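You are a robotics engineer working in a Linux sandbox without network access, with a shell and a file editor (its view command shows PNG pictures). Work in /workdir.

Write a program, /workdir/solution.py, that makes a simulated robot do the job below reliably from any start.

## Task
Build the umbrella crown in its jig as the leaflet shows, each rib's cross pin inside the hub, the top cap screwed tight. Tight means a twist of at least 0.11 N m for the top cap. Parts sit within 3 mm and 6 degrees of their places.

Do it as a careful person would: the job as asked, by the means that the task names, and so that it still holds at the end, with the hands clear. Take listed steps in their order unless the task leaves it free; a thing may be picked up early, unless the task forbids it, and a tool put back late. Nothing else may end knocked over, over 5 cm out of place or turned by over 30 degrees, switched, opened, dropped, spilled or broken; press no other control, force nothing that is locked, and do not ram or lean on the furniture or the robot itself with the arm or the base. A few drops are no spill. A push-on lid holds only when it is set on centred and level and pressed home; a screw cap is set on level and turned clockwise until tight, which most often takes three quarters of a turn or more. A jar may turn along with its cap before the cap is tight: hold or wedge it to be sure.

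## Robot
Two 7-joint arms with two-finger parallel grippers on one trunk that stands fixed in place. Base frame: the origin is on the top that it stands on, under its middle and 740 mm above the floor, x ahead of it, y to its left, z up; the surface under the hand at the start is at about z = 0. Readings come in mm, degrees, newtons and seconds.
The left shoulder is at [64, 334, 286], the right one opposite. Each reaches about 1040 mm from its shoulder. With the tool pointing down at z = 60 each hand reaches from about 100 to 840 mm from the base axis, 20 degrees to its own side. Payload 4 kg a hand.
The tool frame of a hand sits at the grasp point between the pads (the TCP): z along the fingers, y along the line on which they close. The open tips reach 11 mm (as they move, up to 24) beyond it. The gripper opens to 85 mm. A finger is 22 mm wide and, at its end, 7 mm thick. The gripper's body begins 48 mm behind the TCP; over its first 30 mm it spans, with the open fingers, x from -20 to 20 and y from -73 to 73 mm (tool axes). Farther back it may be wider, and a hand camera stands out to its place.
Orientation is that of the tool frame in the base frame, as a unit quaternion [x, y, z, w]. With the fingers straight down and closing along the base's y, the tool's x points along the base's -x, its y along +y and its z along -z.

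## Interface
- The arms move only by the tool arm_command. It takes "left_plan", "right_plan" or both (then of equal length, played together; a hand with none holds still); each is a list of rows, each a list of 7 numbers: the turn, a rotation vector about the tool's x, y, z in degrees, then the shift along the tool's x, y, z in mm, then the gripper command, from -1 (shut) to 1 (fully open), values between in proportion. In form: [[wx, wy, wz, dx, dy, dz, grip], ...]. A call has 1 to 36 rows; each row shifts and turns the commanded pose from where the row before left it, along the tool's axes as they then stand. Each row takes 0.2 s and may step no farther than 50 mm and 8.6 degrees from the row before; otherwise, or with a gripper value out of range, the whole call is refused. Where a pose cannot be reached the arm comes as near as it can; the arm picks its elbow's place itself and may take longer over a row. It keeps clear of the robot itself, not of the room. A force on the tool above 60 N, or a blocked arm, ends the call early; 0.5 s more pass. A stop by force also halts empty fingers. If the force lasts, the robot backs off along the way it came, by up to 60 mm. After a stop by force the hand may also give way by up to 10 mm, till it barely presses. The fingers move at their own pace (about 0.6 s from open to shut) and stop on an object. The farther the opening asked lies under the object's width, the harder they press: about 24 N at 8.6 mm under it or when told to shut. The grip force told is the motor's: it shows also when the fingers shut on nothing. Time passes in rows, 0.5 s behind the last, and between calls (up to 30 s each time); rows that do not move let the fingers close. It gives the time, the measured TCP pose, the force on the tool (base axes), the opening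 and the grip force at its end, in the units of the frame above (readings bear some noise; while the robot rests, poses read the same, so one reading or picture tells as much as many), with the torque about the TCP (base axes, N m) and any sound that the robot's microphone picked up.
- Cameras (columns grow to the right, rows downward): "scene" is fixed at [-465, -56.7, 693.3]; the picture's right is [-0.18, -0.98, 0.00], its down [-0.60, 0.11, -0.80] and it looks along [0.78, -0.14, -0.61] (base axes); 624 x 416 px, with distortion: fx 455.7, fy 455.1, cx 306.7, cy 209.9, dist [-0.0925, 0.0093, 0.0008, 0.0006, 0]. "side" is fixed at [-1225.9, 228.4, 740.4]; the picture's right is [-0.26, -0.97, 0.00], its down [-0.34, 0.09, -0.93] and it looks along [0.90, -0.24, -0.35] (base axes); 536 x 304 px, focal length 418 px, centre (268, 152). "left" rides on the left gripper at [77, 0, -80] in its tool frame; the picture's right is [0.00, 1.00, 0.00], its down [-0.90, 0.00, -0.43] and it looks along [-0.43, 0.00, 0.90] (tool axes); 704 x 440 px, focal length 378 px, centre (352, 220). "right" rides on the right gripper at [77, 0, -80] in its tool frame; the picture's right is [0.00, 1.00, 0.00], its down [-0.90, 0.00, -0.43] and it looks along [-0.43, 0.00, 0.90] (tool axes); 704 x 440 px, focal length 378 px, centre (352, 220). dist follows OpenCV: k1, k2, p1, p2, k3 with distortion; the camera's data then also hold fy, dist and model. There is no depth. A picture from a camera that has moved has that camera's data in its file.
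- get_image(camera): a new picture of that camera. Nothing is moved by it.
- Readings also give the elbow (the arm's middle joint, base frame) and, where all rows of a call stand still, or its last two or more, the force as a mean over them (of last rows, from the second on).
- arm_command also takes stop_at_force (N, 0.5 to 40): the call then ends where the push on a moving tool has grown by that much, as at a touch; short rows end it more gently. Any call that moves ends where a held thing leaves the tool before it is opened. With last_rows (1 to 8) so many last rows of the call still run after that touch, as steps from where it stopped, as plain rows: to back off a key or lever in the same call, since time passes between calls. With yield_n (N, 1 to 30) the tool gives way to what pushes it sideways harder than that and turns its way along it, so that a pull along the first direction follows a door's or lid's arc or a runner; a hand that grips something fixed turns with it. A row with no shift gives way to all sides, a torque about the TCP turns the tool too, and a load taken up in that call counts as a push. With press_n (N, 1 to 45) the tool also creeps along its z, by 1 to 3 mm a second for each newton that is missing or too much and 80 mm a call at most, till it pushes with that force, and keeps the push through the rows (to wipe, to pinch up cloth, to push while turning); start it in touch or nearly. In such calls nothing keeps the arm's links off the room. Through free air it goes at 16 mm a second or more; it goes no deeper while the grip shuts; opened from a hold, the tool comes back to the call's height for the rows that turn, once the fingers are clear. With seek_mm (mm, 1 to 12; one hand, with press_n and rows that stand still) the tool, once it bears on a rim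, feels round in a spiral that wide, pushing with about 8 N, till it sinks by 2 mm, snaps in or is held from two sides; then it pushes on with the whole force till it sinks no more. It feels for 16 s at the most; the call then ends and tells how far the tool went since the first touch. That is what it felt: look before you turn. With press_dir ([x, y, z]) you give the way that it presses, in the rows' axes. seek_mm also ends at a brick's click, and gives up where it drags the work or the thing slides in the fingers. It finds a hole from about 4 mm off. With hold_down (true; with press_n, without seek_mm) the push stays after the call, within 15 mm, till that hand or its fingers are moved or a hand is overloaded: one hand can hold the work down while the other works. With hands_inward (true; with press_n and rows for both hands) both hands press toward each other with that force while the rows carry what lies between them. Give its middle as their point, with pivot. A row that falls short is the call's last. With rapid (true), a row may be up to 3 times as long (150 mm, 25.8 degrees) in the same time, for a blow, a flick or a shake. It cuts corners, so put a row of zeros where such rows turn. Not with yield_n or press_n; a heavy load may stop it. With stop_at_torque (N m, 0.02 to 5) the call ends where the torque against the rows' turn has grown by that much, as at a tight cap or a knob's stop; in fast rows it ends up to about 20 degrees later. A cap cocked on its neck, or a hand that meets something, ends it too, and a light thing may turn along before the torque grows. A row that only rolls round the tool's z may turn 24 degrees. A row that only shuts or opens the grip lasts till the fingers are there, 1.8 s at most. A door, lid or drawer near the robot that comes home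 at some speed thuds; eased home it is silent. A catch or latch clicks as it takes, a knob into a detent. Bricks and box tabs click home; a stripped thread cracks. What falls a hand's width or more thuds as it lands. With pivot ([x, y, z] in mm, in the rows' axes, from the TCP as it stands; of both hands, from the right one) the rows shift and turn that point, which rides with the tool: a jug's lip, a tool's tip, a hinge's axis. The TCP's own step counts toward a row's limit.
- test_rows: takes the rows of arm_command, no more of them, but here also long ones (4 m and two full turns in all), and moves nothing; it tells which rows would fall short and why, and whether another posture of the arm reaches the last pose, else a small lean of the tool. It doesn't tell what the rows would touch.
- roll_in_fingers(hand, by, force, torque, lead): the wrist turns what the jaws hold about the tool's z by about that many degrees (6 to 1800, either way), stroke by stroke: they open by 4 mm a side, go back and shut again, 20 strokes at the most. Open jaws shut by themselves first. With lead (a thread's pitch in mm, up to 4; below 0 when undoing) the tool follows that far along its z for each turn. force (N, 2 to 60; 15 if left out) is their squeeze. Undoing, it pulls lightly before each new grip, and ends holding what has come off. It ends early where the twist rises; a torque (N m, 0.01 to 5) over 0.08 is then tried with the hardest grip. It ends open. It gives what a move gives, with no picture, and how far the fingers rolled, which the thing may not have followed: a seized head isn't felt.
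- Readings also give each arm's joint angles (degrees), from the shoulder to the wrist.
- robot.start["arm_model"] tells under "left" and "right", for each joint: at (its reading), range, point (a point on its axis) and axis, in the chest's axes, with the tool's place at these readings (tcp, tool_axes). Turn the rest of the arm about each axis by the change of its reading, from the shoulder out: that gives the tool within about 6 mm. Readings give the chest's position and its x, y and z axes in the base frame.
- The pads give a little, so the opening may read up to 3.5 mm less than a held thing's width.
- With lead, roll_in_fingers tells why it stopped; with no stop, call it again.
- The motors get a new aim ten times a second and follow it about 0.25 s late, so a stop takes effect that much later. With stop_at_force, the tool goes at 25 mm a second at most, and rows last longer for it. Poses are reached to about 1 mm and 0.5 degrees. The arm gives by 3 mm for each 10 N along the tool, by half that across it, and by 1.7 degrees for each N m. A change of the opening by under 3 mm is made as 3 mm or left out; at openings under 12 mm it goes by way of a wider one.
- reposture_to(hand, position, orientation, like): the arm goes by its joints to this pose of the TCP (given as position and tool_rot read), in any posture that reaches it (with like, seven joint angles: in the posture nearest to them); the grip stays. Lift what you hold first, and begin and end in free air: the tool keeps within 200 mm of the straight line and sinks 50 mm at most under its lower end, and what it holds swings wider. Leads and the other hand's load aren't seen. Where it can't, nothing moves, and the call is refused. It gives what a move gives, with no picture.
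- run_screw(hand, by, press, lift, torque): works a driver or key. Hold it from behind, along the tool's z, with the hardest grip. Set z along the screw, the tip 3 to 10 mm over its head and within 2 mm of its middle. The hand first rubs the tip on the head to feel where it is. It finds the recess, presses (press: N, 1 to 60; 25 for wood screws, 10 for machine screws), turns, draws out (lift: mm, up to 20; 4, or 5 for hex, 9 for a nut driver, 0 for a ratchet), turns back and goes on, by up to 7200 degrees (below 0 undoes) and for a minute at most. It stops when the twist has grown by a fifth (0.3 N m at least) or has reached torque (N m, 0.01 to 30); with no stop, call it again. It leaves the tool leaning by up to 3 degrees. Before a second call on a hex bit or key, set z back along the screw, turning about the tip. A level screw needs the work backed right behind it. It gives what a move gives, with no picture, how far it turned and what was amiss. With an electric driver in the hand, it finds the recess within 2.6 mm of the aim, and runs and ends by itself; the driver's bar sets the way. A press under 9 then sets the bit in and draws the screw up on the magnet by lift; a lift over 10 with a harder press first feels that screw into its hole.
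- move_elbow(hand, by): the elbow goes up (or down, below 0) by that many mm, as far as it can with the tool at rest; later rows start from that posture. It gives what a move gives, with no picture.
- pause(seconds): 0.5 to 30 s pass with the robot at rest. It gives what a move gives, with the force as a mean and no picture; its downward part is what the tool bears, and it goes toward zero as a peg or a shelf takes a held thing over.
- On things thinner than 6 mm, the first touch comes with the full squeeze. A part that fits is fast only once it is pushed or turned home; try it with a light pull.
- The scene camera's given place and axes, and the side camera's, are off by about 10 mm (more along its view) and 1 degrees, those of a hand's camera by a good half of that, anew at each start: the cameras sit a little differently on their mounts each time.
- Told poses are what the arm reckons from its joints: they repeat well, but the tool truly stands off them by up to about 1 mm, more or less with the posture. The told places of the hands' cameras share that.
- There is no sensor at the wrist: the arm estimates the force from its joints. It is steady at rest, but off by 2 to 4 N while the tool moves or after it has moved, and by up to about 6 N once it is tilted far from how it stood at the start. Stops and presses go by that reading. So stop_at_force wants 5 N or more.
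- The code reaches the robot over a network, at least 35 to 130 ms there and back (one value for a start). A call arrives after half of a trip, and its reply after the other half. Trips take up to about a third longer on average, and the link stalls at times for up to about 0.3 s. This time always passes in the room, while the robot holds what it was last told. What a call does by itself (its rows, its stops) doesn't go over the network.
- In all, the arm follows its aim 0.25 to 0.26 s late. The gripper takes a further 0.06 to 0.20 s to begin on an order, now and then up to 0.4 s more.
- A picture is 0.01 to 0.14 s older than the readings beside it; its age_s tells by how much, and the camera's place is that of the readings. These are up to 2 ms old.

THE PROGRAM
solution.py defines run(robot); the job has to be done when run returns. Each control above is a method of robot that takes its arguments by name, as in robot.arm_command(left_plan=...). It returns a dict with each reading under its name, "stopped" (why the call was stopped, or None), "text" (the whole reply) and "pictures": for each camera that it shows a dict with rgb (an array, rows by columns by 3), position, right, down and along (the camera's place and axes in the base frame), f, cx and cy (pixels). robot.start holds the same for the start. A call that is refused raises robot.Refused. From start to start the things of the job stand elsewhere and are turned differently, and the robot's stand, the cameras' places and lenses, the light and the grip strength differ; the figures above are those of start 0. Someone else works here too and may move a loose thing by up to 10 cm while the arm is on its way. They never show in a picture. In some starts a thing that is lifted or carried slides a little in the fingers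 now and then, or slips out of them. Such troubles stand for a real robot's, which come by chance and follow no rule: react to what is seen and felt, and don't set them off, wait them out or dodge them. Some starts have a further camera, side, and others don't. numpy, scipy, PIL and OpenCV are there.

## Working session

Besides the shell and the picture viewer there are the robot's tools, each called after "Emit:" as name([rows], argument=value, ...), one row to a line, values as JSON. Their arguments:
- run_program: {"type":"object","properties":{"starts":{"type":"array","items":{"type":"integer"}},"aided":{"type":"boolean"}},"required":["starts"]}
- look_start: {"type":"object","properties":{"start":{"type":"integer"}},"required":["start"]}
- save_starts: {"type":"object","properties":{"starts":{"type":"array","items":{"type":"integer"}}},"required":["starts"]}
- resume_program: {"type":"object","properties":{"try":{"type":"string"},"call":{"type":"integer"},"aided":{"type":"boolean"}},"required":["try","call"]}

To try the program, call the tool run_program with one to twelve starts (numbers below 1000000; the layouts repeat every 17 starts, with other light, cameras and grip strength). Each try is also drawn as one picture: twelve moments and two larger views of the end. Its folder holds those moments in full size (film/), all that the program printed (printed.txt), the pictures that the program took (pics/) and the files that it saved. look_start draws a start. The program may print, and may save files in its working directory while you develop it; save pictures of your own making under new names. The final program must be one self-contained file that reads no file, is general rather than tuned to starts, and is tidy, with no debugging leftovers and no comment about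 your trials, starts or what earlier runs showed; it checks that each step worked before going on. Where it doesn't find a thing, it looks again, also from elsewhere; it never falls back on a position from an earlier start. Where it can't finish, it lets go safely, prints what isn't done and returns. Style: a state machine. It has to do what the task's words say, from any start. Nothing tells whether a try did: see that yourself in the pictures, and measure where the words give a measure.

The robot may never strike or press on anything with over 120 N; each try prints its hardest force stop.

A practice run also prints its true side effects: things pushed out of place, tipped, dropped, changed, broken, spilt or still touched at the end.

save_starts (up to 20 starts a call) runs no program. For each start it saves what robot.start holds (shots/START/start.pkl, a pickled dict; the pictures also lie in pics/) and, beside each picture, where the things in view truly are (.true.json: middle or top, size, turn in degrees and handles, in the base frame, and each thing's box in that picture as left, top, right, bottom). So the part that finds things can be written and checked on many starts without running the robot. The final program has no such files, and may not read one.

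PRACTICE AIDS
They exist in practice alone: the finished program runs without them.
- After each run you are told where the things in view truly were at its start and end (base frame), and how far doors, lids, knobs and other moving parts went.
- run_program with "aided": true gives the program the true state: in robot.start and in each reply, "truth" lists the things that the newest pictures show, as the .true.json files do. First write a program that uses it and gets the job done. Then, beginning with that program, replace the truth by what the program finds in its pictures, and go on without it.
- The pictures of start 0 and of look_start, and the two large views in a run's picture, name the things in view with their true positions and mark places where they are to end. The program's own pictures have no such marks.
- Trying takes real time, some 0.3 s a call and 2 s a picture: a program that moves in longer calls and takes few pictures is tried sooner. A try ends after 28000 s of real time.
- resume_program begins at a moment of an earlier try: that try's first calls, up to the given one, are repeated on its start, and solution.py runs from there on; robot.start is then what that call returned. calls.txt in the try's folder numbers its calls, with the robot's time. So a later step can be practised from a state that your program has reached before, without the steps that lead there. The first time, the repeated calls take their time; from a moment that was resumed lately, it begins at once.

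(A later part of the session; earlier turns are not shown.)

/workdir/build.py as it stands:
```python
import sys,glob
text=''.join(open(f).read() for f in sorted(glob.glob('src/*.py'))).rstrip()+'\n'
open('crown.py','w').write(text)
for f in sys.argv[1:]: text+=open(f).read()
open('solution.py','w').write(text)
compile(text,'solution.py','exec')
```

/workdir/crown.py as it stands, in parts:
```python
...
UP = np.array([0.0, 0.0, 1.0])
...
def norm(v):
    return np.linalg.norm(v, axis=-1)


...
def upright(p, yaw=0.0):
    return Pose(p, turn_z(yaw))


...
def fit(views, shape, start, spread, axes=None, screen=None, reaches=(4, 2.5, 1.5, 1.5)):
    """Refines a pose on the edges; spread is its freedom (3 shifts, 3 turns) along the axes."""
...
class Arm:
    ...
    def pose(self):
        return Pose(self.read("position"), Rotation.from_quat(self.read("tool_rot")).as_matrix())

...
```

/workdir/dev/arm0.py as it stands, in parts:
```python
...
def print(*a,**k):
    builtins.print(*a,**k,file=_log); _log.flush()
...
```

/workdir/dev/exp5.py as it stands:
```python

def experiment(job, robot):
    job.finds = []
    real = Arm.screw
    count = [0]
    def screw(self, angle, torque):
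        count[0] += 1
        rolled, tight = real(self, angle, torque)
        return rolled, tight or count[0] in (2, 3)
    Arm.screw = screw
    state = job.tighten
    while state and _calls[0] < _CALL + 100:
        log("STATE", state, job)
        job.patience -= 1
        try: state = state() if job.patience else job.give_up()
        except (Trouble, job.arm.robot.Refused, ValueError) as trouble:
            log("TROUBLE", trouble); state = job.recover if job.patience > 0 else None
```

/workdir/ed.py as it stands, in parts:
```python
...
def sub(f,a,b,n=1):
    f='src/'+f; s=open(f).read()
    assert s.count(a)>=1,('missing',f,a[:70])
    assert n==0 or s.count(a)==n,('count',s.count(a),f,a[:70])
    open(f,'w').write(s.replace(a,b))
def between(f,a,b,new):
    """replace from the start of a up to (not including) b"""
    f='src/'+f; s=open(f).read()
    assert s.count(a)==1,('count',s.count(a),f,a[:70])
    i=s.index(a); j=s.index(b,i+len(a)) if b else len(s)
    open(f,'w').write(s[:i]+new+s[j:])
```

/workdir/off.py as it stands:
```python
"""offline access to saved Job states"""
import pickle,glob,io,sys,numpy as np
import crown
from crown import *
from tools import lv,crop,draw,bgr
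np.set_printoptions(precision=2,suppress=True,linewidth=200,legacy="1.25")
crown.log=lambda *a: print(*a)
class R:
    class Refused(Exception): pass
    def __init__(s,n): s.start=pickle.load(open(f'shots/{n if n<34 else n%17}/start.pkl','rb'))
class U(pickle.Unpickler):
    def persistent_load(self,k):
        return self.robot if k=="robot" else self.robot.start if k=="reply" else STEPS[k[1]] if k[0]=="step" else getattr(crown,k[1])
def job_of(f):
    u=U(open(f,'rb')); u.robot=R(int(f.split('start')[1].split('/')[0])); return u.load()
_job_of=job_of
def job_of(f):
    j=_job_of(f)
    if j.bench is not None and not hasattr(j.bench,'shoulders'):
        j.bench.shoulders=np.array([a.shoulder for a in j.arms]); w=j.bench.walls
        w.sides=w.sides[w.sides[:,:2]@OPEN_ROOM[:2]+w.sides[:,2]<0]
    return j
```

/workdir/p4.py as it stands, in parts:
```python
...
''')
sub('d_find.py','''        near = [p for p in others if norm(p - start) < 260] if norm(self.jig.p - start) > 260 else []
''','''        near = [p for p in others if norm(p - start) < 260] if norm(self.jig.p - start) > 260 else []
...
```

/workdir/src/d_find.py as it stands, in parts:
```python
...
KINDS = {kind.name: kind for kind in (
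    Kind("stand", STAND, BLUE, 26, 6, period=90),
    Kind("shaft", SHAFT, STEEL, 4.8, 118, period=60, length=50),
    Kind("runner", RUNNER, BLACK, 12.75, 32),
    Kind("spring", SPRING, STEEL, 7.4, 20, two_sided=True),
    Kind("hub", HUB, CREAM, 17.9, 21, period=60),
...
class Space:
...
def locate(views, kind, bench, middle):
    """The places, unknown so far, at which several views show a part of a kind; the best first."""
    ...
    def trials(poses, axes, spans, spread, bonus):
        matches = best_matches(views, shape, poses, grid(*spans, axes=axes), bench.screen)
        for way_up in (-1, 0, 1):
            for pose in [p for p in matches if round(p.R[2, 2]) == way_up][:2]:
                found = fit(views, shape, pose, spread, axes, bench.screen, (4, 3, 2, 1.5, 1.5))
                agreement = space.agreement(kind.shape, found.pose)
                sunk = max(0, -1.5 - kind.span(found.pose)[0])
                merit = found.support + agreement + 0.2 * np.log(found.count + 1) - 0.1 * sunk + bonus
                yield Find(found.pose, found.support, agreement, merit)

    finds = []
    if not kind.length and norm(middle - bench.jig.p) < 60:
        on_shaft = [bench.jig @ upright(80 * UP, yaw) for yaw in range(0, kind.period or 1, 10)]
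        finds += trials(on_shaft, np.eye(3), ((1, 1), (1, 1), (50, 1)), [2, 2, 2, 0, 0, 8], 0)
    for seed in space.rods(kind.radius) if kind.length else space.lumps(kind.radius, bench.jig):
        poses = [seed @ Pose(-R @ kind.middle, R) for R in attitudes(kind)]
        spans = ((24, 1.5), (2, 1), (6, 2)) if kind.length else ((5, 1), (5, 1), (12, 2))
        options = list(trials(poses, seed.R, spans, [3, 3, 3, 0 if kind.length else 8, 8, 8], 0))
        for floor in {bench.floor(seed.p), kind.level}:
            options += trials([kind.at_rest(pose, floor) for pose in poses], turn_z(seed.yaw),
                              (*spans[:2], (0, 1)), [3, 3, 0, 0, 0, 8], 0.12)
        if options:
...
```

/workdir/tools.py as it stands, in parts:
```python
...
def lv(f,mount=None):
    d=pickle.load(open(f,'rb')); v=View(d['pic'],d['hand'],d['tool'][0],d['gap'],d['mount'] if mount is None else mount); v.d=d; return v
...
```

```bash
cd /workdir && cat src/h_job.py
```

```text
# ---------------------------------------------------------------- the job

LEANS = (0, 12, -12, 24, -24, 36, -36, 44, -48)
FINE_LEANS = [side * lean for lean in (0.1, 4, 8, 12, 18, 24, 30, 36, 42, 48) for side in (1, -1)]
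TIGHT_TWIST, LEAST_THREAD, MOST_THREAD = 0.22, 900, 2600
STATES_PER_STEP, MOST_RAKES = 130, 12


class Job(Hands):
    """The state machine: each state is a method that returns the next one, or None at the end."""

    def __init__(self, robot):
        super().__init__(robot)
        self.room = np.array([robot.start["pictures"]["scene"]["position"], OPEN_ROOM])
        self.todo, self.troubles, self.patience, self.views = list(STEPS), 0, 12, []
        self.sighting = self.plan = self.taking = self.goal = self.held = self.grip_view = None
        self.exact = self.missing = False
        self.lookouts, self.visited, self.finds, self.turned = None, [], [], 0

    @property
    def step(self):
        return self.todo[0]

    def hold(self, held):
        """Notes the part's pose in the hand; None if the hand is empty."""
        self.held = held
        self.arm.load = NO_LOAD if held is None else self.step.balls(held)
        self.arm.load_gap = 0 if held is None else self.arm.gap

    def let_go(self, opening):
        self.hold(None)
        self.arm.set_gap(opening)

    # -------- finding

    def survey(self):
        """Finds the jig, the leaflet, the walls and the parts, from above."""
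        for arm in self.arms:
            arm.move(arm.aim.at_height(400))
        if self.views:
            self.views += self.look_round(self.arm.aim.p + 90 * heading(self.troubles * 120))
        else:
            for self.arm in self.arms:
                self.views += self.look_round(self.arm.aim.p)
                self.park(self.arms[0])
        near = find_jig(self.views)
        if near is None:
            raise Trouble("the jig is not found")
        self.views += self.calibrate(near)
        for view in self.views:
            if view.hand == self.arm.hand:
                view.set_mount(self.arm.mount)
        leaflet, shoulders = find_leaflet(self.views, self.arm.jig), [arm.shoulder for arm in self.arms]
        if leaflet is None and self.troubles < 2:
            raise Trouble("the leaflet is not found")
        self.bench = Bench(self.arm.jig, leaflet, Walls(self.views, self.arm.jig, shoulders, self.room), shoulders)
        self.bench.update(self.views)
        for arm in self.arms:
            arm.walls = self.bench.walls
        self.views, self.troubles, self.patience = [], 0, STATES_PER_STEP
        log("SEEN", leaflet and (leaflet.p, leaflet.yaw), {n: [(s.pose.p[:2].round().tolist(), round(s.score, 2)) for s in v[:6 if n == "rib" else 2]] for n, v in self.bench.seen.items()})
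        return self.choose

    def choose(self):
        """Picks the part for the next step and a way to grip it."""
        if not self.todo:
            return self.finish
        log("STEP", self.step.name, self.step.sector)
        if self.missing:
            return self.search
        step, bench = self.step, self.bench
        for self.sighting in bench.likely(step.name):
            part = self.sighting.pose
            if bench.floor(part.apply(step.kind.middle)) and step.kind.span(part)[1] < 50:
                self.plan = self.plan_grip(part) or (self.troubles % 2 and self.plan_grip(part, -1))
                if self.plan:
                    return self.approach
                self.plan = self.troubles < MOST_RAKES and plan_rake(bench, self.arms, step, part)
                if self.plan:
                    return self.rake
        for least, self.sighting in product((1.5, -8), bench.likely(step.name)):
            self.plan = self.plan_grip(self.sighting.pose, least)
            if self.plan:
                return self.approach
        return self.search

    def miss(self, *places):
        """Notes that the part is to be looked for, beginning at these places and where it seemed to be."""
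        places += tuple(s.pose.p for s in self.bench.seen[self.step.name][:3] if not s.stray)
        self.missing, self.visited, self.finds = True, [], []
        self.lookouts = self.bench.lookouts(places)

    def search(self):
        """Looks for the part from the next lookout."""
        step, bench = self.step, self.bench
        if self.lookouts is None:
            self.miss()
        if not self.lookouts:
            print(f"No {step.name} is found that a hand can grip.")
            return self.give_up
        place = self.lookouts.pop(0)
        views = self.look_at(place)
        self.visited.append(place)
        if step.name != "cap" and norm(place - bench.jig.p) < 60 and self.is_seated(views):
            bench.loose[step.name] -= 1
            return self.advance
        if step.name == "shaft" and bench.shaft_waits:
            self.missing = not any(s.score > 0.12 for s in bench.update(views, place, 250)["shaft"])
            return self.choose
        if len(views) > 1:
            self.finds = locate(views, step.kind, bench, place)
        log("SEARCH", place, [(f.pose.p.round(1).tolist(), round(f.pose.tilt), round(f.support, 2), round(f.agreement, 2)) for f in self.finds], len(views))
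        for find in self.finds:
            middle = find.pose.apply(step.kind.middle) * FLAT
            if find.support + find.agreement > 0.9 and min(norm(middle - p) for p in self.visited) > 70:
                self.lookouts.insert(0, middle)
                break
            if find.support + find.agreement > 1.0 and find.agreement > 0.56:
                bench.add_stray(step.name, find.pose)
                self.missing = False
                return self.choose
        return self.search

    def is_seated(self, views):
        """Whether the views show the part in its place in the crown."""
        step, jig = self.step, self.arm.jig
        goal = step.goals(jig)[0]
        screen = Shape(Placed(JIG, jig), *[Placed(SHAFT, STEPS[0].goals(jig)[0])][:len(self.bench.built)])
        found = fit(views, step.kind.shape, goal, [1.5, 1.5, 0, 0, 0, 2 if step.kind.period else 0],
                    screen=screen.hides)
        log("CHECK", step.name, found.pose.p - goal.p, round(found.pose.yaw - goal.yaw, 1), round(found.support, 2), found.count)
        return found.support > step.proof and norm(found.pose.p - goal.p) < 2.5

    # -------- taking a part

    def plan_grip(self, part, least=1.5):
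        """The best way for a hand to grip the part: so that it goes straight into the crown, if that can be."""
        return (least > 0 and self.grip_among(part, least, True)) or self.grip_among(part, least, False)

    def grip_among(self, part, least, direct):
        """The best way to come to the part and to take it away again, among the direct grips or all; or None."""
        step, bench = self.step, self.bench
        low, high = step.kind.span(part)
        off_axis = norm((part.apply(step.kind.middle) - bench.jig.p)[:2])
        threaded = off_axis < 8 and low > 8 and part.tilt < 20
        guided = threaded or (step.name == "shaft" and part.tilt < 20) or low > 95
        clear = max(high + 90, SAFE_HEIGHT if off_axis < 190 else 0)

        def allowed(plan):
            out, grip = plan.way[0].p - plan.way[1].p, step.upper_side(part).inverse() @ plan.way[1]
            if direct and all(plan.arm.posture([goal.at_height(z) @ grip for z in (CRUISE_HEIGHT, step.end)]) is None
                              for goal in step.goals(bench.jig)[:3]):
                return False
            return guided or bench.clearance(along([Pose(9 * unit(out)), Pose(out)], 5), step.balls(part), part.p) > 0

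        if direct and step.upper_side(part).R[2, 2] < 0.997:
            return None
        leans, options = (0,) if direct or threaded else LEANS if least > 0 else FINE_LEANS, []
        for tool, opening, cost, width in step.grips(part, leans, bench.floor(part.p), least < 0):
            if least < 0 and bench.clearance([tool], hand_balls(opening), part.p) < least:
                continue
            way = [backed(tool, (clear + 24 - tool.p[2]) / max(0.85, -tool.R[2, 2])), tool]
            options += [Plan(arm, way, opening, cost + 12 * (arm is not self.arm), width) for arm in self.arms]
        plan = best_plan(bench, options, part.p, least, allowed)
        log("PLAN", direct, plan and (plan.arm.hand, plan.way[1].p, round(wrap(plan.way[1].yaw + 180)), round(plan.way[1].tilt), plan.opening, round(plan.cost), plan.joints.round()))
        return plan

    def approach(self):
        """Goes over the part and looks where it is now; it may have been moved."""
        step, bench, old = self.step, self.bench, self.sighting
        if self.plan.cost > HANDOVER_COST - 15:
            for arm in self.arms:
                if arm.jig is None:
                    self.use(arm)
        self.use(self.plan.arm)
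        self.arm.ask_gap(self.plan.opening)
        self.travel(self.plan.way[0], self.plan.joints)
        view = self.arm.look()
        fresh = [s for s in bench.update([view], old.pose.p, 130).get(step.name, []) if s.score > 0.12]
        log("REFIND", [(s.pose.p.round(1).tolist(), round(s.pose.yaw, 1), round(s.score, 2)) for s in fresh])
        if fresh and not old.stray:
            self.sighting = min(fresh, key=lambda s: norm(s.pose.p - old.pose.p))
        elif old.pose.tilt < 1:
            self.confirm(view)
        return self.descend

    def confirm(self, view):
        """Corrects the pose of the chosen, upright part by a view; returns the change."""
        step, bench, part = self.step, self.bench, self.sighting.pose
        kind, foot = (KINDS["stand"], Pose(6 * UP)) if bench.shaft_waits else (step.kind, Pose())
        base = part @ foot.inverse()
        found = kind.settle(view, base)
        spin = wrap(found.pose.yaw - base.yaw, 30 if bench.shaft_waits else kind.period) if kind.period else 0
        log("NEAR", found.pose.p - base.p, round(spin, 1), round(found.support, 2))
        if found.support < 0.36:
            bench.forget(step.name, part.p)
            self.miss(part.p)
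            self.missing = self.sighting.stray or not bench.likely(step.name) or step.name != "rib"
            raise Trouble(f"the {step.name} is not where it was seen")
        self.sighting = self.sighting._replace(pose=Pose(found.pose.p, turn_z(spin) @ base.R) @ foot)
        return self.sighting.pose @ part.inverse()

    def descend(self):
        """Settles the grip, comes near the part and looks at it once more."""
        step, arm, part = self.step, self.arm, self.sighting.pose
        self.plan = self.plan_grip(part) or self.plan_grip(part, max(-8, -3 - self.troubles))
        if self.plan is None:
            self.bench.forget(step.name, part.p)
            self.miss(part.p)
            self.missing = not self.bench.likely(step.name)
            raise Trouble(f"there is no room to grip the {step.name}")
        if self.plan.arm is not arm:
            return self.approach
        high, tool = self.plan.way
        arm.ask_gap(self.plan.opening)
        if norm(high.p - arm.aim.p) > 25 or np.abs(self.plan.joints - arm.joints).max() > 12:
            self.travel(high, self.plan.joints)
        self.go(high, backed(tool, max(0, step.kind.span(part)[1] + 24 - tool.p[2]) + 20), rest=2)
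        self.exact = part.tilt < 1 and (step.name != "shaft" or self.bench.shaft_waits)
        if self.exact:
            change = self.confirm(arm.look())
            if norm(change.apply(tool.p) - tool.p) > 6 or abs(change.yaw) > 8:
                self.go(high)
                return self.descend
            self.plan = self.plan._replace(way=[change @ high, change @ tool])
        return self.grasp

    def grasp(self):
        """Shuts the fingers on the part and lifts it clear."""
        step, arm, bench, part = self.step, self.arm, self.bench, self.sighting.pose
        high, tool = self.plan.way
        self.go(backed(tool, max(0, step.kind.span(part)[1] + 24 - tool.p[2]) + 5), step=16)
        arm.move(tool, step=5, rest=1, stop_at_force=9)
        if norm(arm.pose.p - tool.p) < 5:
            arm.set_gap(0)
        log("GRIP", arm.gap, arm.pose.p - tool.p)
        if not -1.4 < arm.gap - self.plan.width < (2.8 if step.kind.length else 1.4):
            arm.set_gap(max(self.plan.opening, arm.gap + 10))
            arm.move(high, step=15)
            bench.forget(step.name, part.p)
            self.miss(part.p)
            raise Trouble(f"the fingers missed the {step.name}")
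        held = step.in_jaws(arm.pose.inverse() @ part, arm.gap)
        self.exact &= step.skew(held) < 5 or step.name == "shaft"
        self.grip_view = arm.look()
        if self.exact and step.name != "shaft":
            spread = [2, 2, 0, 0, 0, 3 if step.kind.period else 0]
            found = fit([self.grip_view], step.kind.shape, arm.pose @ held, spread)
            log("HELD", held.p, (arm.pose.inverse() @ found.pose).p - held.p, round(found.support, 2))
            held = arm.pose.inverse() @ found.pose
        self.hold(held)
        bench.take(step.name, part.p)
        if step.name == "cap" and norm((part.p - bench.jig.p)[:2]) < 4 and part.p[2] > 120 and part.tilt < 10:
            arm.press(6)
            return self.tighten
        self.turned = 0
        if step.name == "shaft" and part.tilt < 20:
            self.go(arm.aim.shifted(30 * UP), step=10)
        elif tool.tilt > 3:
            self.go(high, step=25)
        return self.route

    def route(self):
        """Decides where the part goes from this grip: into the crown, onto the bench or into the other hand."""
        step, arm = self.step, self.arm
        if self.exact or (step.name == "shaft" and step.skew(self.held) < 40):
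            self.plan = self.plan_seat()
            if self.plan:
                return self.carry
        if step.name != "shaft" and step.stands(self.held, round(arm.gap)):
            self.plan = self.plan_spot(Pose(), lambda part: self.grip_among(part, 4, True))
            if self.plan:
                return self.set_down
        if self.other.jig is not None:
            self.plan, self.taking = plan_handover(self.bench, step, arm, self.held, self.other, self.spots())
            if self.plan:
                return self.hand_over
        return self.lay_aside

    # -------- moving a part to a better grip

    def rake(self):
        """Pushes a part that lies where no hand can grip it toward the jig's edge, with the fingers' tips."""
        arm, (high, start, end, away) = self.plan.arm, self.plan.way
        log("RAKE", arm.hand, start.p, end.p - start.p, round(wrap(start.yaw + 180)), round(start.tilt), self.plan.joints.round(), self.plan.cost)
        self.use(arm)
        arm.ask_gap(0)
        self.travel(high, self.plan.joints)
        self.troubles += 1
        arm.failures.append(away)
        self.bench.forget(self.step.name, self.sighting.pose.p)
        self.miss(self.sighting.pose.apply(self.step.kind.middle) + (end.p - start.p) / 2)
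        if not arm.move(start, step=5, rest=1, stop_at_force=13):
            arm.move(end, step=4, stop_at_force=13)
            log("PUSHED", arm.pose.p - end.p, arm.read("ft_force"))
        self.go(backed(arm.aim, 120), step=15)
        return self.search

    def spots(self):
        """Bare places on the bench, the handiest first."""
        arm, bench = self.arm, self.bench
        spots = [p for p in bench.bare()
                 if 165 < norm(p - bench.jig.p) < 450 and 270 < norm((p - arm.shoulder)[:2]) < 660]
        return sorted(spots, key=lambda p: norm((p - arm.pose.p)[:2]) + norm(p - bench.jig.p))[:60]

    def plan_spot(self, lie, handy):
        """A way to put the part, lying so, on a bare spot where it is handy; or None."""
        arm, bench, best = self.arm, self.bench, None
        for rank, spot in enumerate(self.spots()):
            tools = [upright(spot, yaw) @ lie @ self.held.inverse() for yaw in range(0, 360, 30)]
            options = [Plan(arm, [tool.shifted(90 * UP), tool], round(arm.gap) + 16, rank / 3) for tool in tools]
            plan = best_plan(bench, options, least=6, allowed=lambda plan: bench.clearance(plan.way[1:], arm.load) > 20)
            if plan and (not best or plan.cost < best.cost) and handy(plan.way[1] @ self.held):
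                best = plan
            if best and best.cost < rank / 3 + 8:
                break
        log("SPOT", best and (best.way[1].p, round(best.way[1].tilt), best.joints.round(), round(best.cost)))
        return best

    def lay_aside(self):
        """Plans to put the part down on the open bench, on the side on which it lay."""
        kind = self.step.kind
        pose = kind.at_rest(self.arm.pose @ self.held, 0)
        self.plan = self.plan_spot(pose.shifted(-pose.apply(kind.middle) * FLAT), self.plan_grip)
        if self.plan is None:
            raise Trouble(f"there is no place to put the {self.step.name} down")
        return self.set_down

    def set_down(self):
        """Puts the part on the bench, to be gripped afresh."""
        step, arm = self.step, self.arm
        high, tool = self.plan.way
        self.travel(high, self.plan.joints)
        self.go(tool.shifted(12 * UP), step=20)
        why = arm.move(tool.shifted(-9 * UP), step=4, stop_at_force=6)
        log("DOWN", arm.pose.p - tool.p, why)
        self.insist("it has come down on something" if arm.pose.p[2] > tool.p[2] + 9 else None)
        pose = tool @ self.held
        self.let_go(self.plan.opening)
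        self.bench.loose[step.name] += 1
        if step.upper_side(pose).R[2, 2] > 0.9999 and step.name != "shaft":
            self.bench.add_stray(step.name, pose)
        else:
            self.miss(pose.apply(step.kind.middle))
        self.go(high, step=15)
        return self.choose

    def hand_over(self):
        """Passes the part to the other hand, which takes it as from above."""
        step, giver, taker, giving, taking = self.step, self.arm, self.other, self.plan, self.taking
        log("HANDOVER", giving.way[0].p, giving.joints.round(), taking.way[1].p, taking.joints.round())
        self.travel(giving.way[0], giving.joints)
        try:
            self.arm = taker
            taker.ask_gap(taking.opening)
            self.travel(taking.way[0], taking.joints)
            self.go(taking.way[1], step=5, rest=2, stop_at_force=10)
            part = giver.pose @ self.held
            log("BEFORE", taker.look().gap)
            taker.set_gap(0)
            log("TAKEN", taker.gap, taker.read("ft_force"))
            if not -1.6 < taker.gap - taking.width < (2.8 if step.kind.length else 1.6):
                raise Trouble(f"the other hand missed the {step.name}")
        except Trouble:
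            taker.set_gap(taking.opening)
            if norm(taker.pose.p - taking.way[1].p) < 70:
                taker.move(taking.way[0], step=15)
            self.park(taker)
            raise
        finally:
            self.arm = giver
        self.let_go(giving.opening)
        self.arm = taker
        self.hold(step.in_jaws(taker.pose.inverse() @ part, taker.gap))
        self.exact = False
        giver.move(giving.way[1], step=12)
        self.use(taker)
        return self.route

    # -------- building

    def plan_seat(self):
        """A way from the jig's edge over the crown and down to the part's place; or None."""
        step, arm, options = self.step, self.arm, []
        out = bearing((arm.pose @ self.held).p - arm.jig.p)
        edges = [(aside, 165) for aside in (0, 40, -40, 80, -80)] + [(0, 1)]
        for goal, (aside, radius) in product(step.goals(arm.jig), edges):
            edge = Pose(arm.jig.p + radius * heading(out + aside) + CRUISE_HEIGHT * UP, goal.R)
            places = edge, goal.at_height(CRUISE_HEIGHT), goal.at_height(step.end)
            way = [place @ self.held.inverse() for place in places]
            options.append(Plan(arm, way, round(arm.gap) + 11, abs(aside) / 10 + 30 / radius))
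        balls = np.vstack([hand_balls(round(arm.gap)), arm.load])
        return best_plan(self.bench, options, least=-3,
                         allowed=lambda plan: self.bench.clearance(plan.way[:1], balls) > 7)

    def carry(self):
        """Takes the part to the jig's edge and looks whether it still sits in the fingers as it did."""
        step, arm, shape = self.step, self.arm, self.step.kind.shape
        self.goal = (self.plan.way[2] @ self.held).at_height(step.seat)
        log("PLACE", self.plan.way[2].p, round(wrap(self.plan.way[2].yaw + 180)), self.plan.joints.round(), round(self.plan.cost))
        self.travel(self.plan.way[0], self.plan.joints)
        if step.name != "shaft":
            view = arm.look()
            if has_slid(self.grip_view, view, shape.bodies(self.grip_view.tool @ self.held)):
                self.hold(in_hand(view, shape, arm.pose, self.held))
                self.exact = False
                return self.route
        return self.seat

    def over_seat(self, z):
        """The tool's pose with the part's foot at a height over its place."""
        return self.goal.at_height(z) @ self.held.inverse()

    def is_down(self):
        """Whether the hand has the part as far down as it has to go, by the arm's readings."""
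        foot = (self.arm.pose @ self.held).p
        return foot[2] - self.step.end < self.step.slack and norm((foot - self.goal.p)[:2]) < 6

    def seat(self):
        """Lowers the part till it bears; feels round where it bears too early."""
        step, arm = self.step, self.arm
        self.go(self.over_seat(CRUISE_HEIGHT), rest=1)
        self.go(self.over_seat(step.entry + (4 if self.exact else 12)), step=14)
        for remedy in [*step.remedies, None]:
            why = arm.move(arm.aim.at_height(self.over_seat(step.end - step.beyond).p[2]), step=5, stop_at_force=8)
            log("SEAT", step.name, (arm.pose @ self.held).p - self.goal.p, why)
            self.insist(why if why and "left the tool" in why else None)
            if remedy and not self.is_down():
                self.feel(*remedy)
            if self.is_down():
                return self.tighten if step.name == "cap" else self.release
            if norm(((arm.pose @ self.held).p - self.goal.p)[:2]) > 6:
                break
        self.go(arm.aim.at_height(self.over_seat(CRUISE_HEIGHT).p[2]), step=12)
        self.exact = False
        raise Trouble(f"the {step.name} does not go into its place")

    def feel(self, remedy, amount):
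        """Brings a part that bears too early over the middle of its place, or presses it in a spiral or a turn."""
        step, arm = self.step, self.arm
        foot = (arm.pose @ self.held).p
        if remedy == "centre":
            arm.move(arm.aim.shifted((self.goal.p - foot) * FLAT + amount * UP), rest=1)
        elif remedy == "sight" and foot[2] > step.entry - 7:
            self.hold(arm.pose.inverse() @ (arm.pose @ self.held).at_height(step.entry))
            self.go(self.over_seat(step.entry + amount), step=14, rest=2)
            self.hold(swung(arm.look(), arm.pose, self.held))
            self.go(self.over_seat(step.entry + amount), self.over_seat(step.entry + 10), step=14)
        elif remedy == "seek":
            arm.press(9, seek_mm=amount)
        elif remedy == "spin":
            part = arm.aim @ self.held
            arm.press(6, arm.aim.spun(part.p, wrap(self.goal.yaw + amount - part.yaw, 120) * UP))
        log("FEEL", remedy, amount, (arm.pose @ self.held).p - self.goal.p, arm.reply["stopped"])
        self.insist(None)

    def tighten(self):
        """Screws the cap down, stroke by stroke, till the twist rises twice in a row."""
        arm, stroke, rises = self.arm, 100, 0
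        centre = arm.aim.p
        self.hold(None)
        self.bench.loose["cap"] = 1
        self.miss(centre)
        while rises < 2:
            rolled, tight = arm.screw(stroke, TIGHT_TWIST)
            self.turned, stroke, rises = self.turned + rolled, 200, (rises + 1) * tight
            log("ROLL", rolled, tight, self.turned, arm.pose.p, arm.gap)
            if arm.gap < 27 or self.turned > MOST_THREAD or not (tight or rolled):
                arm.set_gap(42)
                self.turned = 0
                raise Trouble("the cap does not run down its thread")
            self.wind_back(vec(*centre[:2], self.step.seat + 22))
        if self.turned < LEAST_THREAD:
            return self.back_off
        self.bench.loose["cap"] = 0
        self.go(arm.aim.at_height(TIP_HEIGHT + 55), step=25)
        return self.advance

    def wind_back(self, place):
        """Turns the open hand back round the cap, for a full stroke with the elbow in its place."""
        arm = self.arm
        arm.set_gap(42)
        tools = [Pose(place, tool_down(yaw)) for yaw in range(0, 360, 20)]
        options = [(tool, joints) for tool in tools for joints in [arm.posture([tool])] if joints is not None]
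        tool, joints = min(options, key=lambda option: abs(option[1][6] + 100) + 3 * abs(option[1][2]))
        self.insist(arm.swing_to(tool, joints))
        self.go(tool, rest=1)

    def back_off(self):
        """Undoes a cap that jammed before it was down, to start it afresh."""
        arm, start = self.arm, self.arm.aim.shifted(2 * UP)
        for _ in range(int(self.turned / 160) + 2):
            self.go(start.spun(start.p, -160 * UP))
            arm.set_gap(0)
            self.go(start)
            arm.set_gap(42)
        self.turned = 0
        raise Trouble("the cap jammed on its thread")

    def release(self):
        """Lets go of the part, and looks whether it sits in its place."""
        step, arm = self.step, self.arm
        self.let_go(arm.gap + 11)
        self.bench.loose[step.name] += 1
        self.miss(self.bench.jig.p)
        self.go(arm.aim.at_height(TIP_HEIGHT + 45), step=25, rest=2)
        if not self.is_seated([arm.look()]):
            raise Trouble(f"the {step.name} is not seen in its place")
        self.bench.loose[step.name] -= 1
        return self.advance

    def advance(self):
        """Goes on to the next step."""
        step = self.todo.pop(0)
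        self.bench.built.append((step.goals(self.bench.jig)[0], step.kind.bulk))
        self.troubles, self.patience, self.missing, self.lookouts = 0, STATES_PER_STEP, False, None
        for arm in self.arms:
            arm.failures = []
        return self.choose

    # -------- when something goes wrong, and at the end

    def recover(self):
        """Finds out what the hand still holds, and goes on from there."""
        arm = self.arm
        self.troubles += 1
        if self.bench is None:
            return self.survey
        if self.plan:
            self.plan.arm.failures.append(self.plan.way[-1])
        arm.move(rest=2)
        if arm.has_lost_load():
            self.bench.loose[self.step.name] += 1
            self.miss((arm.pose @ self.held).apply(self.step.kind.middle))
            self.let_go(arm.load_gap + 12)
        if self.held is not None:
            return self.route if self.troubles % 4 else self.lay_aside
        if arm.aim.p[2] < SAFE_HEIGHT and arm.aim.tilt > 3:
            arm.move(backed(arm.aim, 110 if self.bench.floor(arm.aim.p) else 50), step=15)
        return self.choose

    def give_up(self):
        """Puts down what the hand holds, takes the hand up and says what is left to do."""
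        print("Not done:", ", ".join(step.name for step in self.todo))
        with suppress(Trouble):
            if self.held is not None:
                self.lay_aside()
                self.set_down()
        arm = self.arm
        if self.held is not None:
            arm.move(arm.aim.at_height(25), step=5, stop_at_force=6)
            self.let_go(arm.gap + 12)
        arm.move(arm.raised(arm.aim, max(260, arm.aim.p[2])))

    def finish(self):
        """Takes the hand clear of the crown."""
        self.arm.move(self.arm.raised(self.arm.aim, 260), rest=2)
        log("END", self.arm.look().gap)
        print("The crown is built.")


def run(robot):
    job = Job(robot)
    state = job.survey
    while state:
        log("STATE", state, job)
        job.patience -= 1
        try:
            state = state() if job.patience else job.give_up()
        except (Trouble, robot.Refused, ValueError) as trouble:
            log("TROUBLE", trouble)
            state = job.recover if job.patience > 0 else None
```

```bash
cd /workdir && cat loc.py && cat ed.py && python3 build.py && (time python3 loc.py cap,washer,plate,runner 6,13,14,15) 2>&1 | cut -c1-220 > /tmp/loc_before.txt; cat /tmp/loc_before.txt
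```

```text
from tools import *
import time
from multiprocessing import Pool
def one(a):
    s,i=a; d=list(drops(f'runs/021_start{s}'))[i]
    name=d['tag'].split()[-1]; kind=KINDS[name]
    bench=Bench(upright(*d['jig']),upright(*d['leaflet']),None,[vec(64,334,286),vec(64,-334,286)])
    T0=pickle.load(open('v/truth.pkl','rb'))[s]
    for t in d['truth']:
        k=t['name'].split()[-1]
        if k in KINDS and k!=name and not t.get('tilt'):
            bench.seen[k].append(Sighting(upright([*t['centre'][:2],max(0,t['foot_top_z'][0]+(k=='rib'))],t['yaw']),1))
        elif k in KINDS and k!=name: bench.built.append((Pose(t['centre']),Shape(Drum(20,-10,12))) if k!="shaft" and k!="rib" else (upright(t["centre"],t["yaw"]+(90 if k=="shaft" else 0)),Shape(bar(-60,60,6,-8,8))))
    t0=time.time(); out=locate(d['views'],kind,bench,d['place'])
    T=[t for t in d['truth'] if t['name'].endswith(name)]
    txt=f"{s} {i} {name} {time.time()-t0:.0f}s true "+str([(int(norm((t['centre']-d['place'])[:2])),t.get('tilt',0)) for t in T if norm(t['centre']-d['place'])<200])
    for f in out:
        c=f.pose.apply(kind.middle); t=min(T,key=lambda t:norm(t['centre']-c)) if T else None
        e=c-t['centre'] if t else c
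        if f.support+f.agreement>0.85 or norm(e)<20: txt+=f'\n     s{f.support:.2f} a{f.agreement:.2f} '+(('e%s %.0f/%s'%(e.round(1),angle_between(f.pose.R[:,2],UP),t.get('tilt',0))) if norm(e)<30 else f'FALSE {c.round()}')
    return txt
if __name__=='__main__':
    want=sys.argv[1].split(','); jobs=[]
    for s in map(int,sys.argv[2].split(',')):
        for i,f in enumerate(sorted(glob.glob(f'runs/021_start{s}/d*.pkl'))):
            name=pickle.load(open(f,'rb'))['tag'].split()[-1]
            if name in want and not (name=='rib' and i not in (4,8)): jobs.append((s,i))
    with Pool(2) as p:
        for t in p.imap(one,jobs): print(t.replace('\n    ',' |') if len(t)<200 else t)
import sys
def sub(f,a,b,n=1):
    f='src/'+f; s=open(f).read()
    assert s.count(a)>=1,('missing',f,a[:70])
    assert n==0 or s.count(a)==n,('count',s.count(a),f,a[:70])
    open(f,'w').write(s.replace(a,b))
def between(f,a,b,new):
    """replace from the start of a up to (not including) b"""
    f='src/'+f; s=open(f).read()
    assert s.count(a)==1,('count',s.count(a),f,a[:70])
    i=s.index(a); j=s.index(b,i+len(a)) if b else len(s)
    open(f,'w').write(s[:i]+new+s[j:])
6 1 runner 11s true [(172, 82)] | s0.69 a0.82 e[ 1.4 -0.7  0.5] 83/82
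6 10 plate 12s true [(22, 0)] | s0.75 a0.92 e[ 1.   0.3 -0.5] 0/0
6 11 washer 6s true [(5, 180)] | s0.94 a0.90 e[0.2 0.  0. ] 0/180
6 12 cap 10s true [(23, 0)] | s0.65 a0.84 e[0.7 0.6 0. ] 0/0
13 1 runner 11s true [(22, 0)] | s0.67 a0.79 e[ 0.3 -0.3  0. ] 0/0
13 9 plate 12s true [(79, 180)] | s0.89 a0.92 e[-0.2  0.2 -0.5] 180/180
13 10 washer 9s true [(21, 0)] | s0.91 a0.86 e[ 0.1 -0.   0. ] 0/0
14 1 runner 20s true [(61, 82)] | s0.55 a0.81 e[0.4 0.5 0.5] 83/82
14 9 plate 23s true [(119, 180)] | s0.83 a0.89 e[ 0.9  0.7 -0.5] 180/180 | s0.36 a0.85 e[-3.3 -0.1 15.4] 119/180
14 10 cap 39s true [(194, 0)]
15 0 runner 11s true [(70, 82)] | s0.66 a0.80 e[-0.2  0.2  0.5] 83/82
15 9 plate 3s true [(24, 0)] | s0.80 a0.84 e[ 0.3  0.1 -0.5] 0/0
15 10 washer 5s true [(14, 146)] | s0.86 a0.86 e[ 0.6 -0.4  0.9] 33/146
15 11 cap 9s true [(26, 0)] | s0.66 a0.84 e[ 0.6 -0.3  0. ] 0/0

real	1m34.882s
user	2m57.643s
sys	0m3.570s
```

```bash
cd /workdir && cat > /tmp/e.py <<'EOF'
import sys; sys.path.insert(0,'/workdir')
from ed import *
sub('d_find.py','''                found = fit(views, shape, pose, spread, axes, bench.screen, (4, 3, 2, 1.5, 1.5))
''','''                pose = fit(views, shape, pose, spread, axes, bench.screen, (4, 3, 2, 1.5)).pose
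                found = fit(views, shape, pose, spread[:3] + [0, 0, 0], axes, bench.screen, (1.5,))
''')
sub('d_find.py','''((1, 1), (1, 1), (50, 1)), [2, 2, 2, 0, 0, 8], 0)''','''((1, 1), (1, 1), (50, 1)), [2, 2, 2, 0, 0, 8 if kind.period else 0], 0)''')
EOF
python3 /tmp/e.py && python3 build.py && cat > t14.py <<'EOF'
from off import *
j=job_of('runs/037_start357/s0414_search.pkl')
for r in ('037','038'):
    views=[lv(f'runs/{r}_start357/v{i:03d}.pkl') for i in range(4)]
    for f in locate(views,KINDS['cap'],j.bench,j.bench.jig.p):
        print(r,f.pose.p-j.bench.jig.p,round(f.pose.tilt),round(f.support,2),round(f.agreement,2))
EOF
python3 t14.py; (time python3 loc.py cap,washer,plate,runner 6,13,14,15) 2>&1 | cut -c1-220
```

```text
037 [ -0.04  -0.61 127.55] 0 0.52 0.8
037 [ -0.5   -0.54 141.07] 9 0.42 0.82
037 [-88.23  23.95  13.54] 90 0.28 0.15
037 [77.53 71.05 24.16] 62 0.26 0.16
037 [  16.68 -104.96   19.12] 54 0.22 0.16
038 [ -0.24  -0.45 127.32] 0 0.51 0.78
038 [ -5.5   -0.52 132.75] 61 0.3 0.67
038 [67.37 65.75 13.57] 65 0.34 0.16
038 [-104.8    16.46   19.12] 54 0.22 0.16
038 [  16.57 -104.83   19.12] 54 0.22 0.16
6 1 runner 7s true [(172, 82)] | s0.69 a0.82 e[ 1.4 -0.7  0.5] 83/82
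6 10 plate 10s true [(22, 0)] | s0.76 a0.92 e[ 1.   0.3 -0.5] 0/0
6 11 washer 4s true [(5, 180)] | s0.88 a0.89 e[0.2 0.1 0. ] 0/180
6 12 cap 10s true [(23, 0)] | s0.65 a0.84 e[0.7 0.6 0. ] 0/0
13 1 runner 10s true [(22, 0)] | s0.67 a0.79 e[ 0.3 -0.3  0. ] 0/0
13 9 plate 10s true [(79, 180)] | s0.89 a0.92 e[-0.2  0.2 -0.5] 180/180
13 10 washer 8s true [(21, 0)] | s0.90 a0.87 e[ 0.1 -0.   0. ] 0/0
14 1 runner 17s true [(61, 82)] | s0.55 a0.81 e[0.4 0.5 0.5] 83/82
14 9 plate 16s true [(119, 180)] | s0.83 a0.89 e[ 0.9  0.7 -0.5] 180/180 | s0.36 a0.84 e[-2.2 -1.1 14. ] 118/180
14 10 cap 27s true [(194, 0)]
15 0 runner 7s true [(70, 82)] | s0.66 a0.80 e[-0.2  0.2  0.5] 83/82
15 9 plate 2s true [(24, 0)] | s0.75 a0.84 e[ 0.2  0.2 -0.5] 0/0
15 10 washer 4s true [(14, 146)] | s0.85 a0.86 e[ 0.6 -0.4  0.8] 34/146
15 11 cap 7s true [(26, 0)] | s0.66 a0.84 e[ 0.5 -0.3  0. ] 0/0

real	1m15.163s
user	2m19.087s
sys	0m2.401s
```

```bash
cd /workdir && cat > /tmp/e.py <<'EOF'
import sys; sys.path.insert(0,'/workdir')
from ed import *
between('d_find.py','''    finds = []
    if not kind.length and norm(middle - bench.jig.p) < 60:''','''    for seed in space.rods''','''    finds = []
    if not kind.length and norm(middle - bench.jig.p) < 60:
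        poses = [bench.jig @ upright(80 * UP, yaw) for yaw in range(0, kind.period or 1, 10)]
        on_shaft = trials(poses, np.eye(3), ((1, 1), (1, 1), (50, 1)), [2, 2, 2, 0, 0, 8 if kind.period else 0], 0)
        finds += [find._replace(support=find.support + 0.1) for find in on_shaft]
''')
EOF
python3 /tmp/e.py && python3 build.py && python3 t14.py && python3 mkres.py runs/030_start357/s0381_tighten.pkl dev/exp5.py && cat src/e_arm.py
```

```text
037 [ -0.04  -0.61 127.55] 0 0.62 0.8
037 [ -0.5   -0.54 141.07] 9 0.42 0.82
037 [-88.23  23.95  13.54] 90 0.28 0.15
037 [77.53 71.05 24.16] 62 0.26 0.16
037 [  16.68 -104.96   19.12] 54 0.22 0.16
038 [ -0.24  -0.45 127.32] 0 0.61 0.78
038 [ -5.5   -0.52 132.75] 61 0.3 0.67
038 [67.37 65.75 13.57] 65 0.34 0.16
038 [-104.8    16.46   19.12] 54 0.22 0.16
038 [  16.57 -104.83   19.12] 54 0.22 0.16
runs/030_start357 381
# ---------------------------------------------------------------- one arm


class Trouble(Exception):
    """A step did not go as it should."""


class NoWay(Trouble):
    """The arm cannot go the way that was asked for."""


NO_LOAD = np.zeros((0, 4))


def floats(values):
    return [float(v) for v in values]


class Arm:
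    """Commands, readings and kinematics of one arm."""

    UPPER_ARM, FOREARM, WRIST = 421.0, 314.0, 309.0

    def __init__(self, robot, hand):
        self.robot, self.hand, self.reply = robot, hand, robot.start
        model = robot.start["arm_model"][hand]
        chest = Pose(robot.start["chest position"], np.array(robot.start["chest axes"]).T)
        self.zero, self.limits = np.array(model["at"]), np.array(model["range"])
        self.pivots = chest.apply(model["point"])
        self.axes = unit(np.array(model["axis"]) @ chest.R.T)
        self.flange = chest @ Pose(model["tcp"], np.array(model["tool_axes"]).T)
        self.shoulder = vec(*self.pivots[0, :2], self.pivots[1, 2])
        self.aim, self.grip = self.pose, 1.0
        self.home = self.pose.p
        self.mount, self.jig, self.walls, self.parked = np.zeros(6), None, None, False
        self.load, self.load_gap, self.failures = NO_LOAD, 0, []

    def read(self, name):
        return np.array(self.reply[f"{self.hand}_{name}"], float)

    @property
    def pose(self):
        return Pose(self.read("position"), Rotation.from_quat(self.read("tool_rot")).as_matrix())

    @property
    def joints(self):
        return self.read("joint angles")

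    @property
    def gap(self):
        return float(self.read("finger_gap"))

    def has_lost_load(self):
        return self.gap < 0.55 * self.load_gap - 0.1

    def forward(self, joints):
        """The tool's pose and the joints' places and axes at these joint angles."""
        link, places, axes = Pose(), [], []
        for pivot, axis, angle in zip(self.pivots, self.axes, joints - self.zero):
            places.append(link.apply(pivot))
            axes.append(link.R @ axis)
            R = turn(axis * angle)
            link = link @ Pose(pivot - R @ pivot, R)
        return link @ self.flange, np.array(places), np.array(axes)

    def base_angle(self, point):
        return np.sign(self.axes[0, 2]) * bearing(point - self.shoulder)

    def spans(self, pose, margin=10):
        """Whether the wrist's distance from the shoulder allows this pose."""
        return 243 + margin < norm(pose.p - self.WRIST * pose.R[:, 2] - self.shoulder) < 733 - margin

    def raised(self, pose, z):
        """The pose at another height, drawn in or out as far as the wrist's reach demands."""
        pose = pose.at_height(z)
        wrist = pose.p - self.WRIST * pose.R[:, 2] - self.shoulder
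        near, far = np.sqrt(np.maximum(vec(256, 720) ** 2 - wrist[2] ** 2, 0))
        out = wrist * FLAT
        return pose.shifted(unit(out) * np.clip(norm(out), near, far) - out)

    def guess(self, pose, swing):
        """Rough joint angles for a pose, with the third joint at swing."""
        wrist = pose.p - self.WRIST * pose.R[:, 2]
        far, upper, fore = norm(wrist - self.shoulder), self.UPPER_ARM, self.FOREARM
        bend = np.arccos(np.clip((far ** 2 - upper ** 2 - fore ** 2) / (2 * upper * fore), -1, 1))
        lift = np.degrees(np.arctan2(fore * np.sin(bend), upper + fore * np.cos(bend)))
        q = vec(self.base_angle(wrist) + 0.7 * swing, angle_between(wrist - self.shoulder, UP) - lift,
                swing, np.degrees(bend), 0, 0, 0)
        axes = self.forward(q)[2]
        q[4] = wrap(angle_about(axes[4], axes[5], np.cross(axes[4], pose.R[:, 2])), 180)
        for joint, axis in ((5, 2), (6, 0)):
            tool, _, axes = self.forward(q)
            q[joint] = angle_about(axes[joint], tool.R[:, axis], pose.R[:, axis])
        return q

    def inverse(self, pose, seed):
        """Joint angles for a pose near the seed, with the same third joint; or None."""
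        q = seed.copy()
        for _ in range(25):
            tool, places, axes = self.forward(q)
            error = np.r_[pose.p - tool.p, 300 * np.radians(turn_of(pose.R @ tool.R.T))]
            if np.abs(error).max() < 0.2:
                return wrap(q)
            slope = np.vstack([np.cross(axes, tool.p - places).T, 300 * axes.T])
            slope[:, 2] = 0
            step = np.degrees(slope.T @ np.linalg.solve(slope @ slope.T + 25 * np.eye(6), error))
            q += step * min(1, 25 / np.abs(step).max())
        return None

    def elbow_room(self, joints):
        """How much nearer the elbow might be to the walls, and the arm to the robot's mast."""
        if self.walls is None:
            return np.inf
        places = self.forward(joints)[1]
        shoulder, elbow = self.walls.distance(np.array([self.shoulder, places[3]]))
        links = np.vstack([np.linspace(self.shoulder, places[3], 8), np.linspace(places[3], places[5], 8)])
        return min(elbow - min(110, shoulder - 15), MAST.distance(links).min() - 55)

    def within_limits(self, joints):
        """Whether joint angles keep off the joints' ends, and the arm off the walls and the mast."""
        margin = vec(5, 3, 5, 1, 5, 2, 12)
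        return (joints is not None and (joints > self.limits[:, 0] + margin).all()
                and (joints < self.limits[:, 1] - margin).all() and self.elbow_room(joints) > 0)

    def posture(self, poses):
        """Joint angles for the first pose from which all the poses are in reach, or None."""
        if not all(self.spans(pose) for pose in poses):
            return None
        for swing in (0, 15, -15, 30, -30, 42, -42):
            joints = [self.inverse(poses[0], self.guess(poses[0], swing))]
            for pose in poses[1:]:
                if self.within_limits(joints[-1]):
                    joints.append(self.inverse(pose, joints[-1]))
            if self.within_limits(joints[-1]):
                return joints[0]
        return None

    def note(self, reply, aim):
        """Keeps a reply and the commanded pose; returns why the call stopped early, or None."""
        self.reply, why = reply, reply["stopped"]
        if why and "row's line" in why:
            way = unit(aim.p - self.aim.p)
            aim = aim.shifted(way * ((self.pose.p - aim.p) @ way))
        elif why:
            aim = self.pose
        self.aim = aim
        return why

    def shortfall(self):
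        """Notices where the robot has silently kept the hand from its aim."""
        if norm(self.pose.p - self.aim.p) < 5.5 and norm(turn_of(self.pose.R.T @ self.aim.R)) < 4:
            return None
        self.aim = self.pose
        return "it fell short of its aim"

    def rows(self, poses, step):
        """Rows that lead in straight lines through the poses."""
        rows, last = [], self.aim
        for pose in poses:
            spin, shift = turn_of(last.R.T @ pose.R), pose.p - last.p
            n = int(max(1, np.ceil(norm(shift) / step), np.ceil(norm(spin) / 8)))
            rows += [floats([*spin / n, *(last.R @ turn(spin * i / n)).T @ shift / n, self.grip])
                     for i in range(n)]
            last = pose
        return rows

    def move(self, *poses, step=35, rest=0, **options):
        """Goes straight through the poses; returns why it stopped early, or None."""
        rows = self.rows(poses, step) + [[0, 0, 0, 0, 0, 0, self.grip]] * rest
        for i in range(0, len(rows), 36):
            reply = self.robot.arm_command(**{f"{self.hand}_plan": rows[i:i + 36]}, **options)
            if reply["stopped"]:
                break
        why = self.note(reply, poses[-1] if poses else self.aim)
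        return why if why or "press_n" in options else self.shortfall()

    def press(self, force, *poses, **options):
        """Presses straight down while it goes through the poses."""
        why = self.move(*poses, rest=2, press_n=force, press_dir=floats(-UP @ self.aim.R), **options)
        self.aim = self.pose if why else self.pose.shifted(-0.35 * force * UP)
        return why

    def screw(self, angle, torque):
        """Turns what lies between the fingers; returns how far, and whether the twist rose to the torque."""
        reply = self.robot.roll_in_fingers(hand=self.hand, by=angle, force=15, torque=torque, lead=1.0)
        why = self.note(reply, self.aim)
        self.aim = self.pose
        self.ask_gap(self.gap)
        if why and "twist" not in why:
            raise Trouble(f"turning stopped: {why}")
        return reply.get("fingers rolled", 0.0), bool(why)

    def ask_gap(self, gap):
        """Sets the opening that the next rows ask for."""
        self.grip = float(np.clip(gap / 42.5 - 1, -1, 1))

    def set_gap(self, gap):
        self.ask_gap(gap)
        return self.move(rest=2)

    def swing_to(self, pose, joints):
        """Goes by the joints to a pose; returns why it did not arrive, or None."""
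        try:
            reply = self.robot.reposture_to(
                hand=self.hand, position=floats(pose.p), like=floats(joints),
                orientation=floats(Rotation.from_matrix(pose.R).as_quat()))
        except self.robot.Refused as refusal:
            raise NoWay(str(refusal)) from refusal
        self.parked = False
        return self.note(reply, pose) or self.shortfall()

    def look(self):
        picture = self.robot.get_image(camera=self.hand)["pictures"][self.hand]
        return View(picture, self.hand, self.pose.p, self.gap, self.mount)
```

Emit:
resume_program(try="runs/030_start357", call=381)

```text
start 357: the program ran to its end; ended at 1157 s after 99 calls; force stops 0; side effects: none; picture: runs/039_start357/film.png
truly, at the start (base frame, mm): umbrella shaft middle [264.0, 81.0, 65.0], turned -23.0 degrees; black runner middle [6.0, -86.0, 16.0], turned -57.0 degrees; buffer spring middle [51.0, -170.0, 10.0], turned 46.0 degrees; slotted hub middle [198.0, -73.0, 10.0], turned -38.0 degrees; brass lock plate middle [218.0, 195.0, 5.0], turned 147.0 degrees; red washer middle [137.0, -112.0, 3.0], turned -130.0 degrees; umbrella rib middle [340.0, -332.0, 15.0], turned 53.0 degrees; umbrella rib middle [364.0, -350.0, 15.0], turned 51.0 degrees; umbrella rib middle [387.0, -369.0, 15.0], turned 52.0 degrees; umbrella rib middle [411.0, -387.0, 15.0], turned 54.0 degrees; umbrella rib middle [435.0, -406.0, 15.0], turned 52.0 degrees; umbrella rib middle [458.0, -424.0, 15.0], turned 51.0 degrees; top cap middle [171.0, -5.0, 9.0], turned 116.0 degrees; crown leaflet middle [564.0, -73.0, 133.0], turned -49.0 degrees; rib rest middle [397.0, -381.0, 6.0], turned -38.0 degrees
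truly, at the end (base frame, mm): black runner middle [336.0, -152.0, 50.0], turned -104.0 degrees; buffer spring middle [336.0, -152.0, 76.0], turned 61.0 degrees; slotted hub middle [336.0, -152.0, 98.0], turned -47.0 degrees; brass lock plate middle [336.0, -152.0, 113.0], turned -115.0 degrees; umbrella rib middle [380.0, -197.0, 106.0], turned -45.0 degrees; umbrella rib middle [397.0, -136.0, 106.0], turned 15.0 degrees; umbrella rib middle [319.0, -213.0, 106.0], turned -105.0 degrees; umbrella rib middle [291.0, -107.0, 106.0], turned 135.0 degrees; umbrella rib middle [275.0, -168.0, 106.0], turned -165.0 degrees; umbrella rib middle [353.0, -91.0, 106.0], turned 75.0 degrees; top cap middle [336.0, -152.0, 132.0], turned -6.0 degrees; crown leaflet middle [564.0, -73.0, 133.0], turned -49.0 degrees; rib rest middle [397.0, -381.0, 6.0], turned -38.0 degrees; shaft stand middle [264.0, 81.0, 13.0], turned -23.0 degrees
The crown is built.
```

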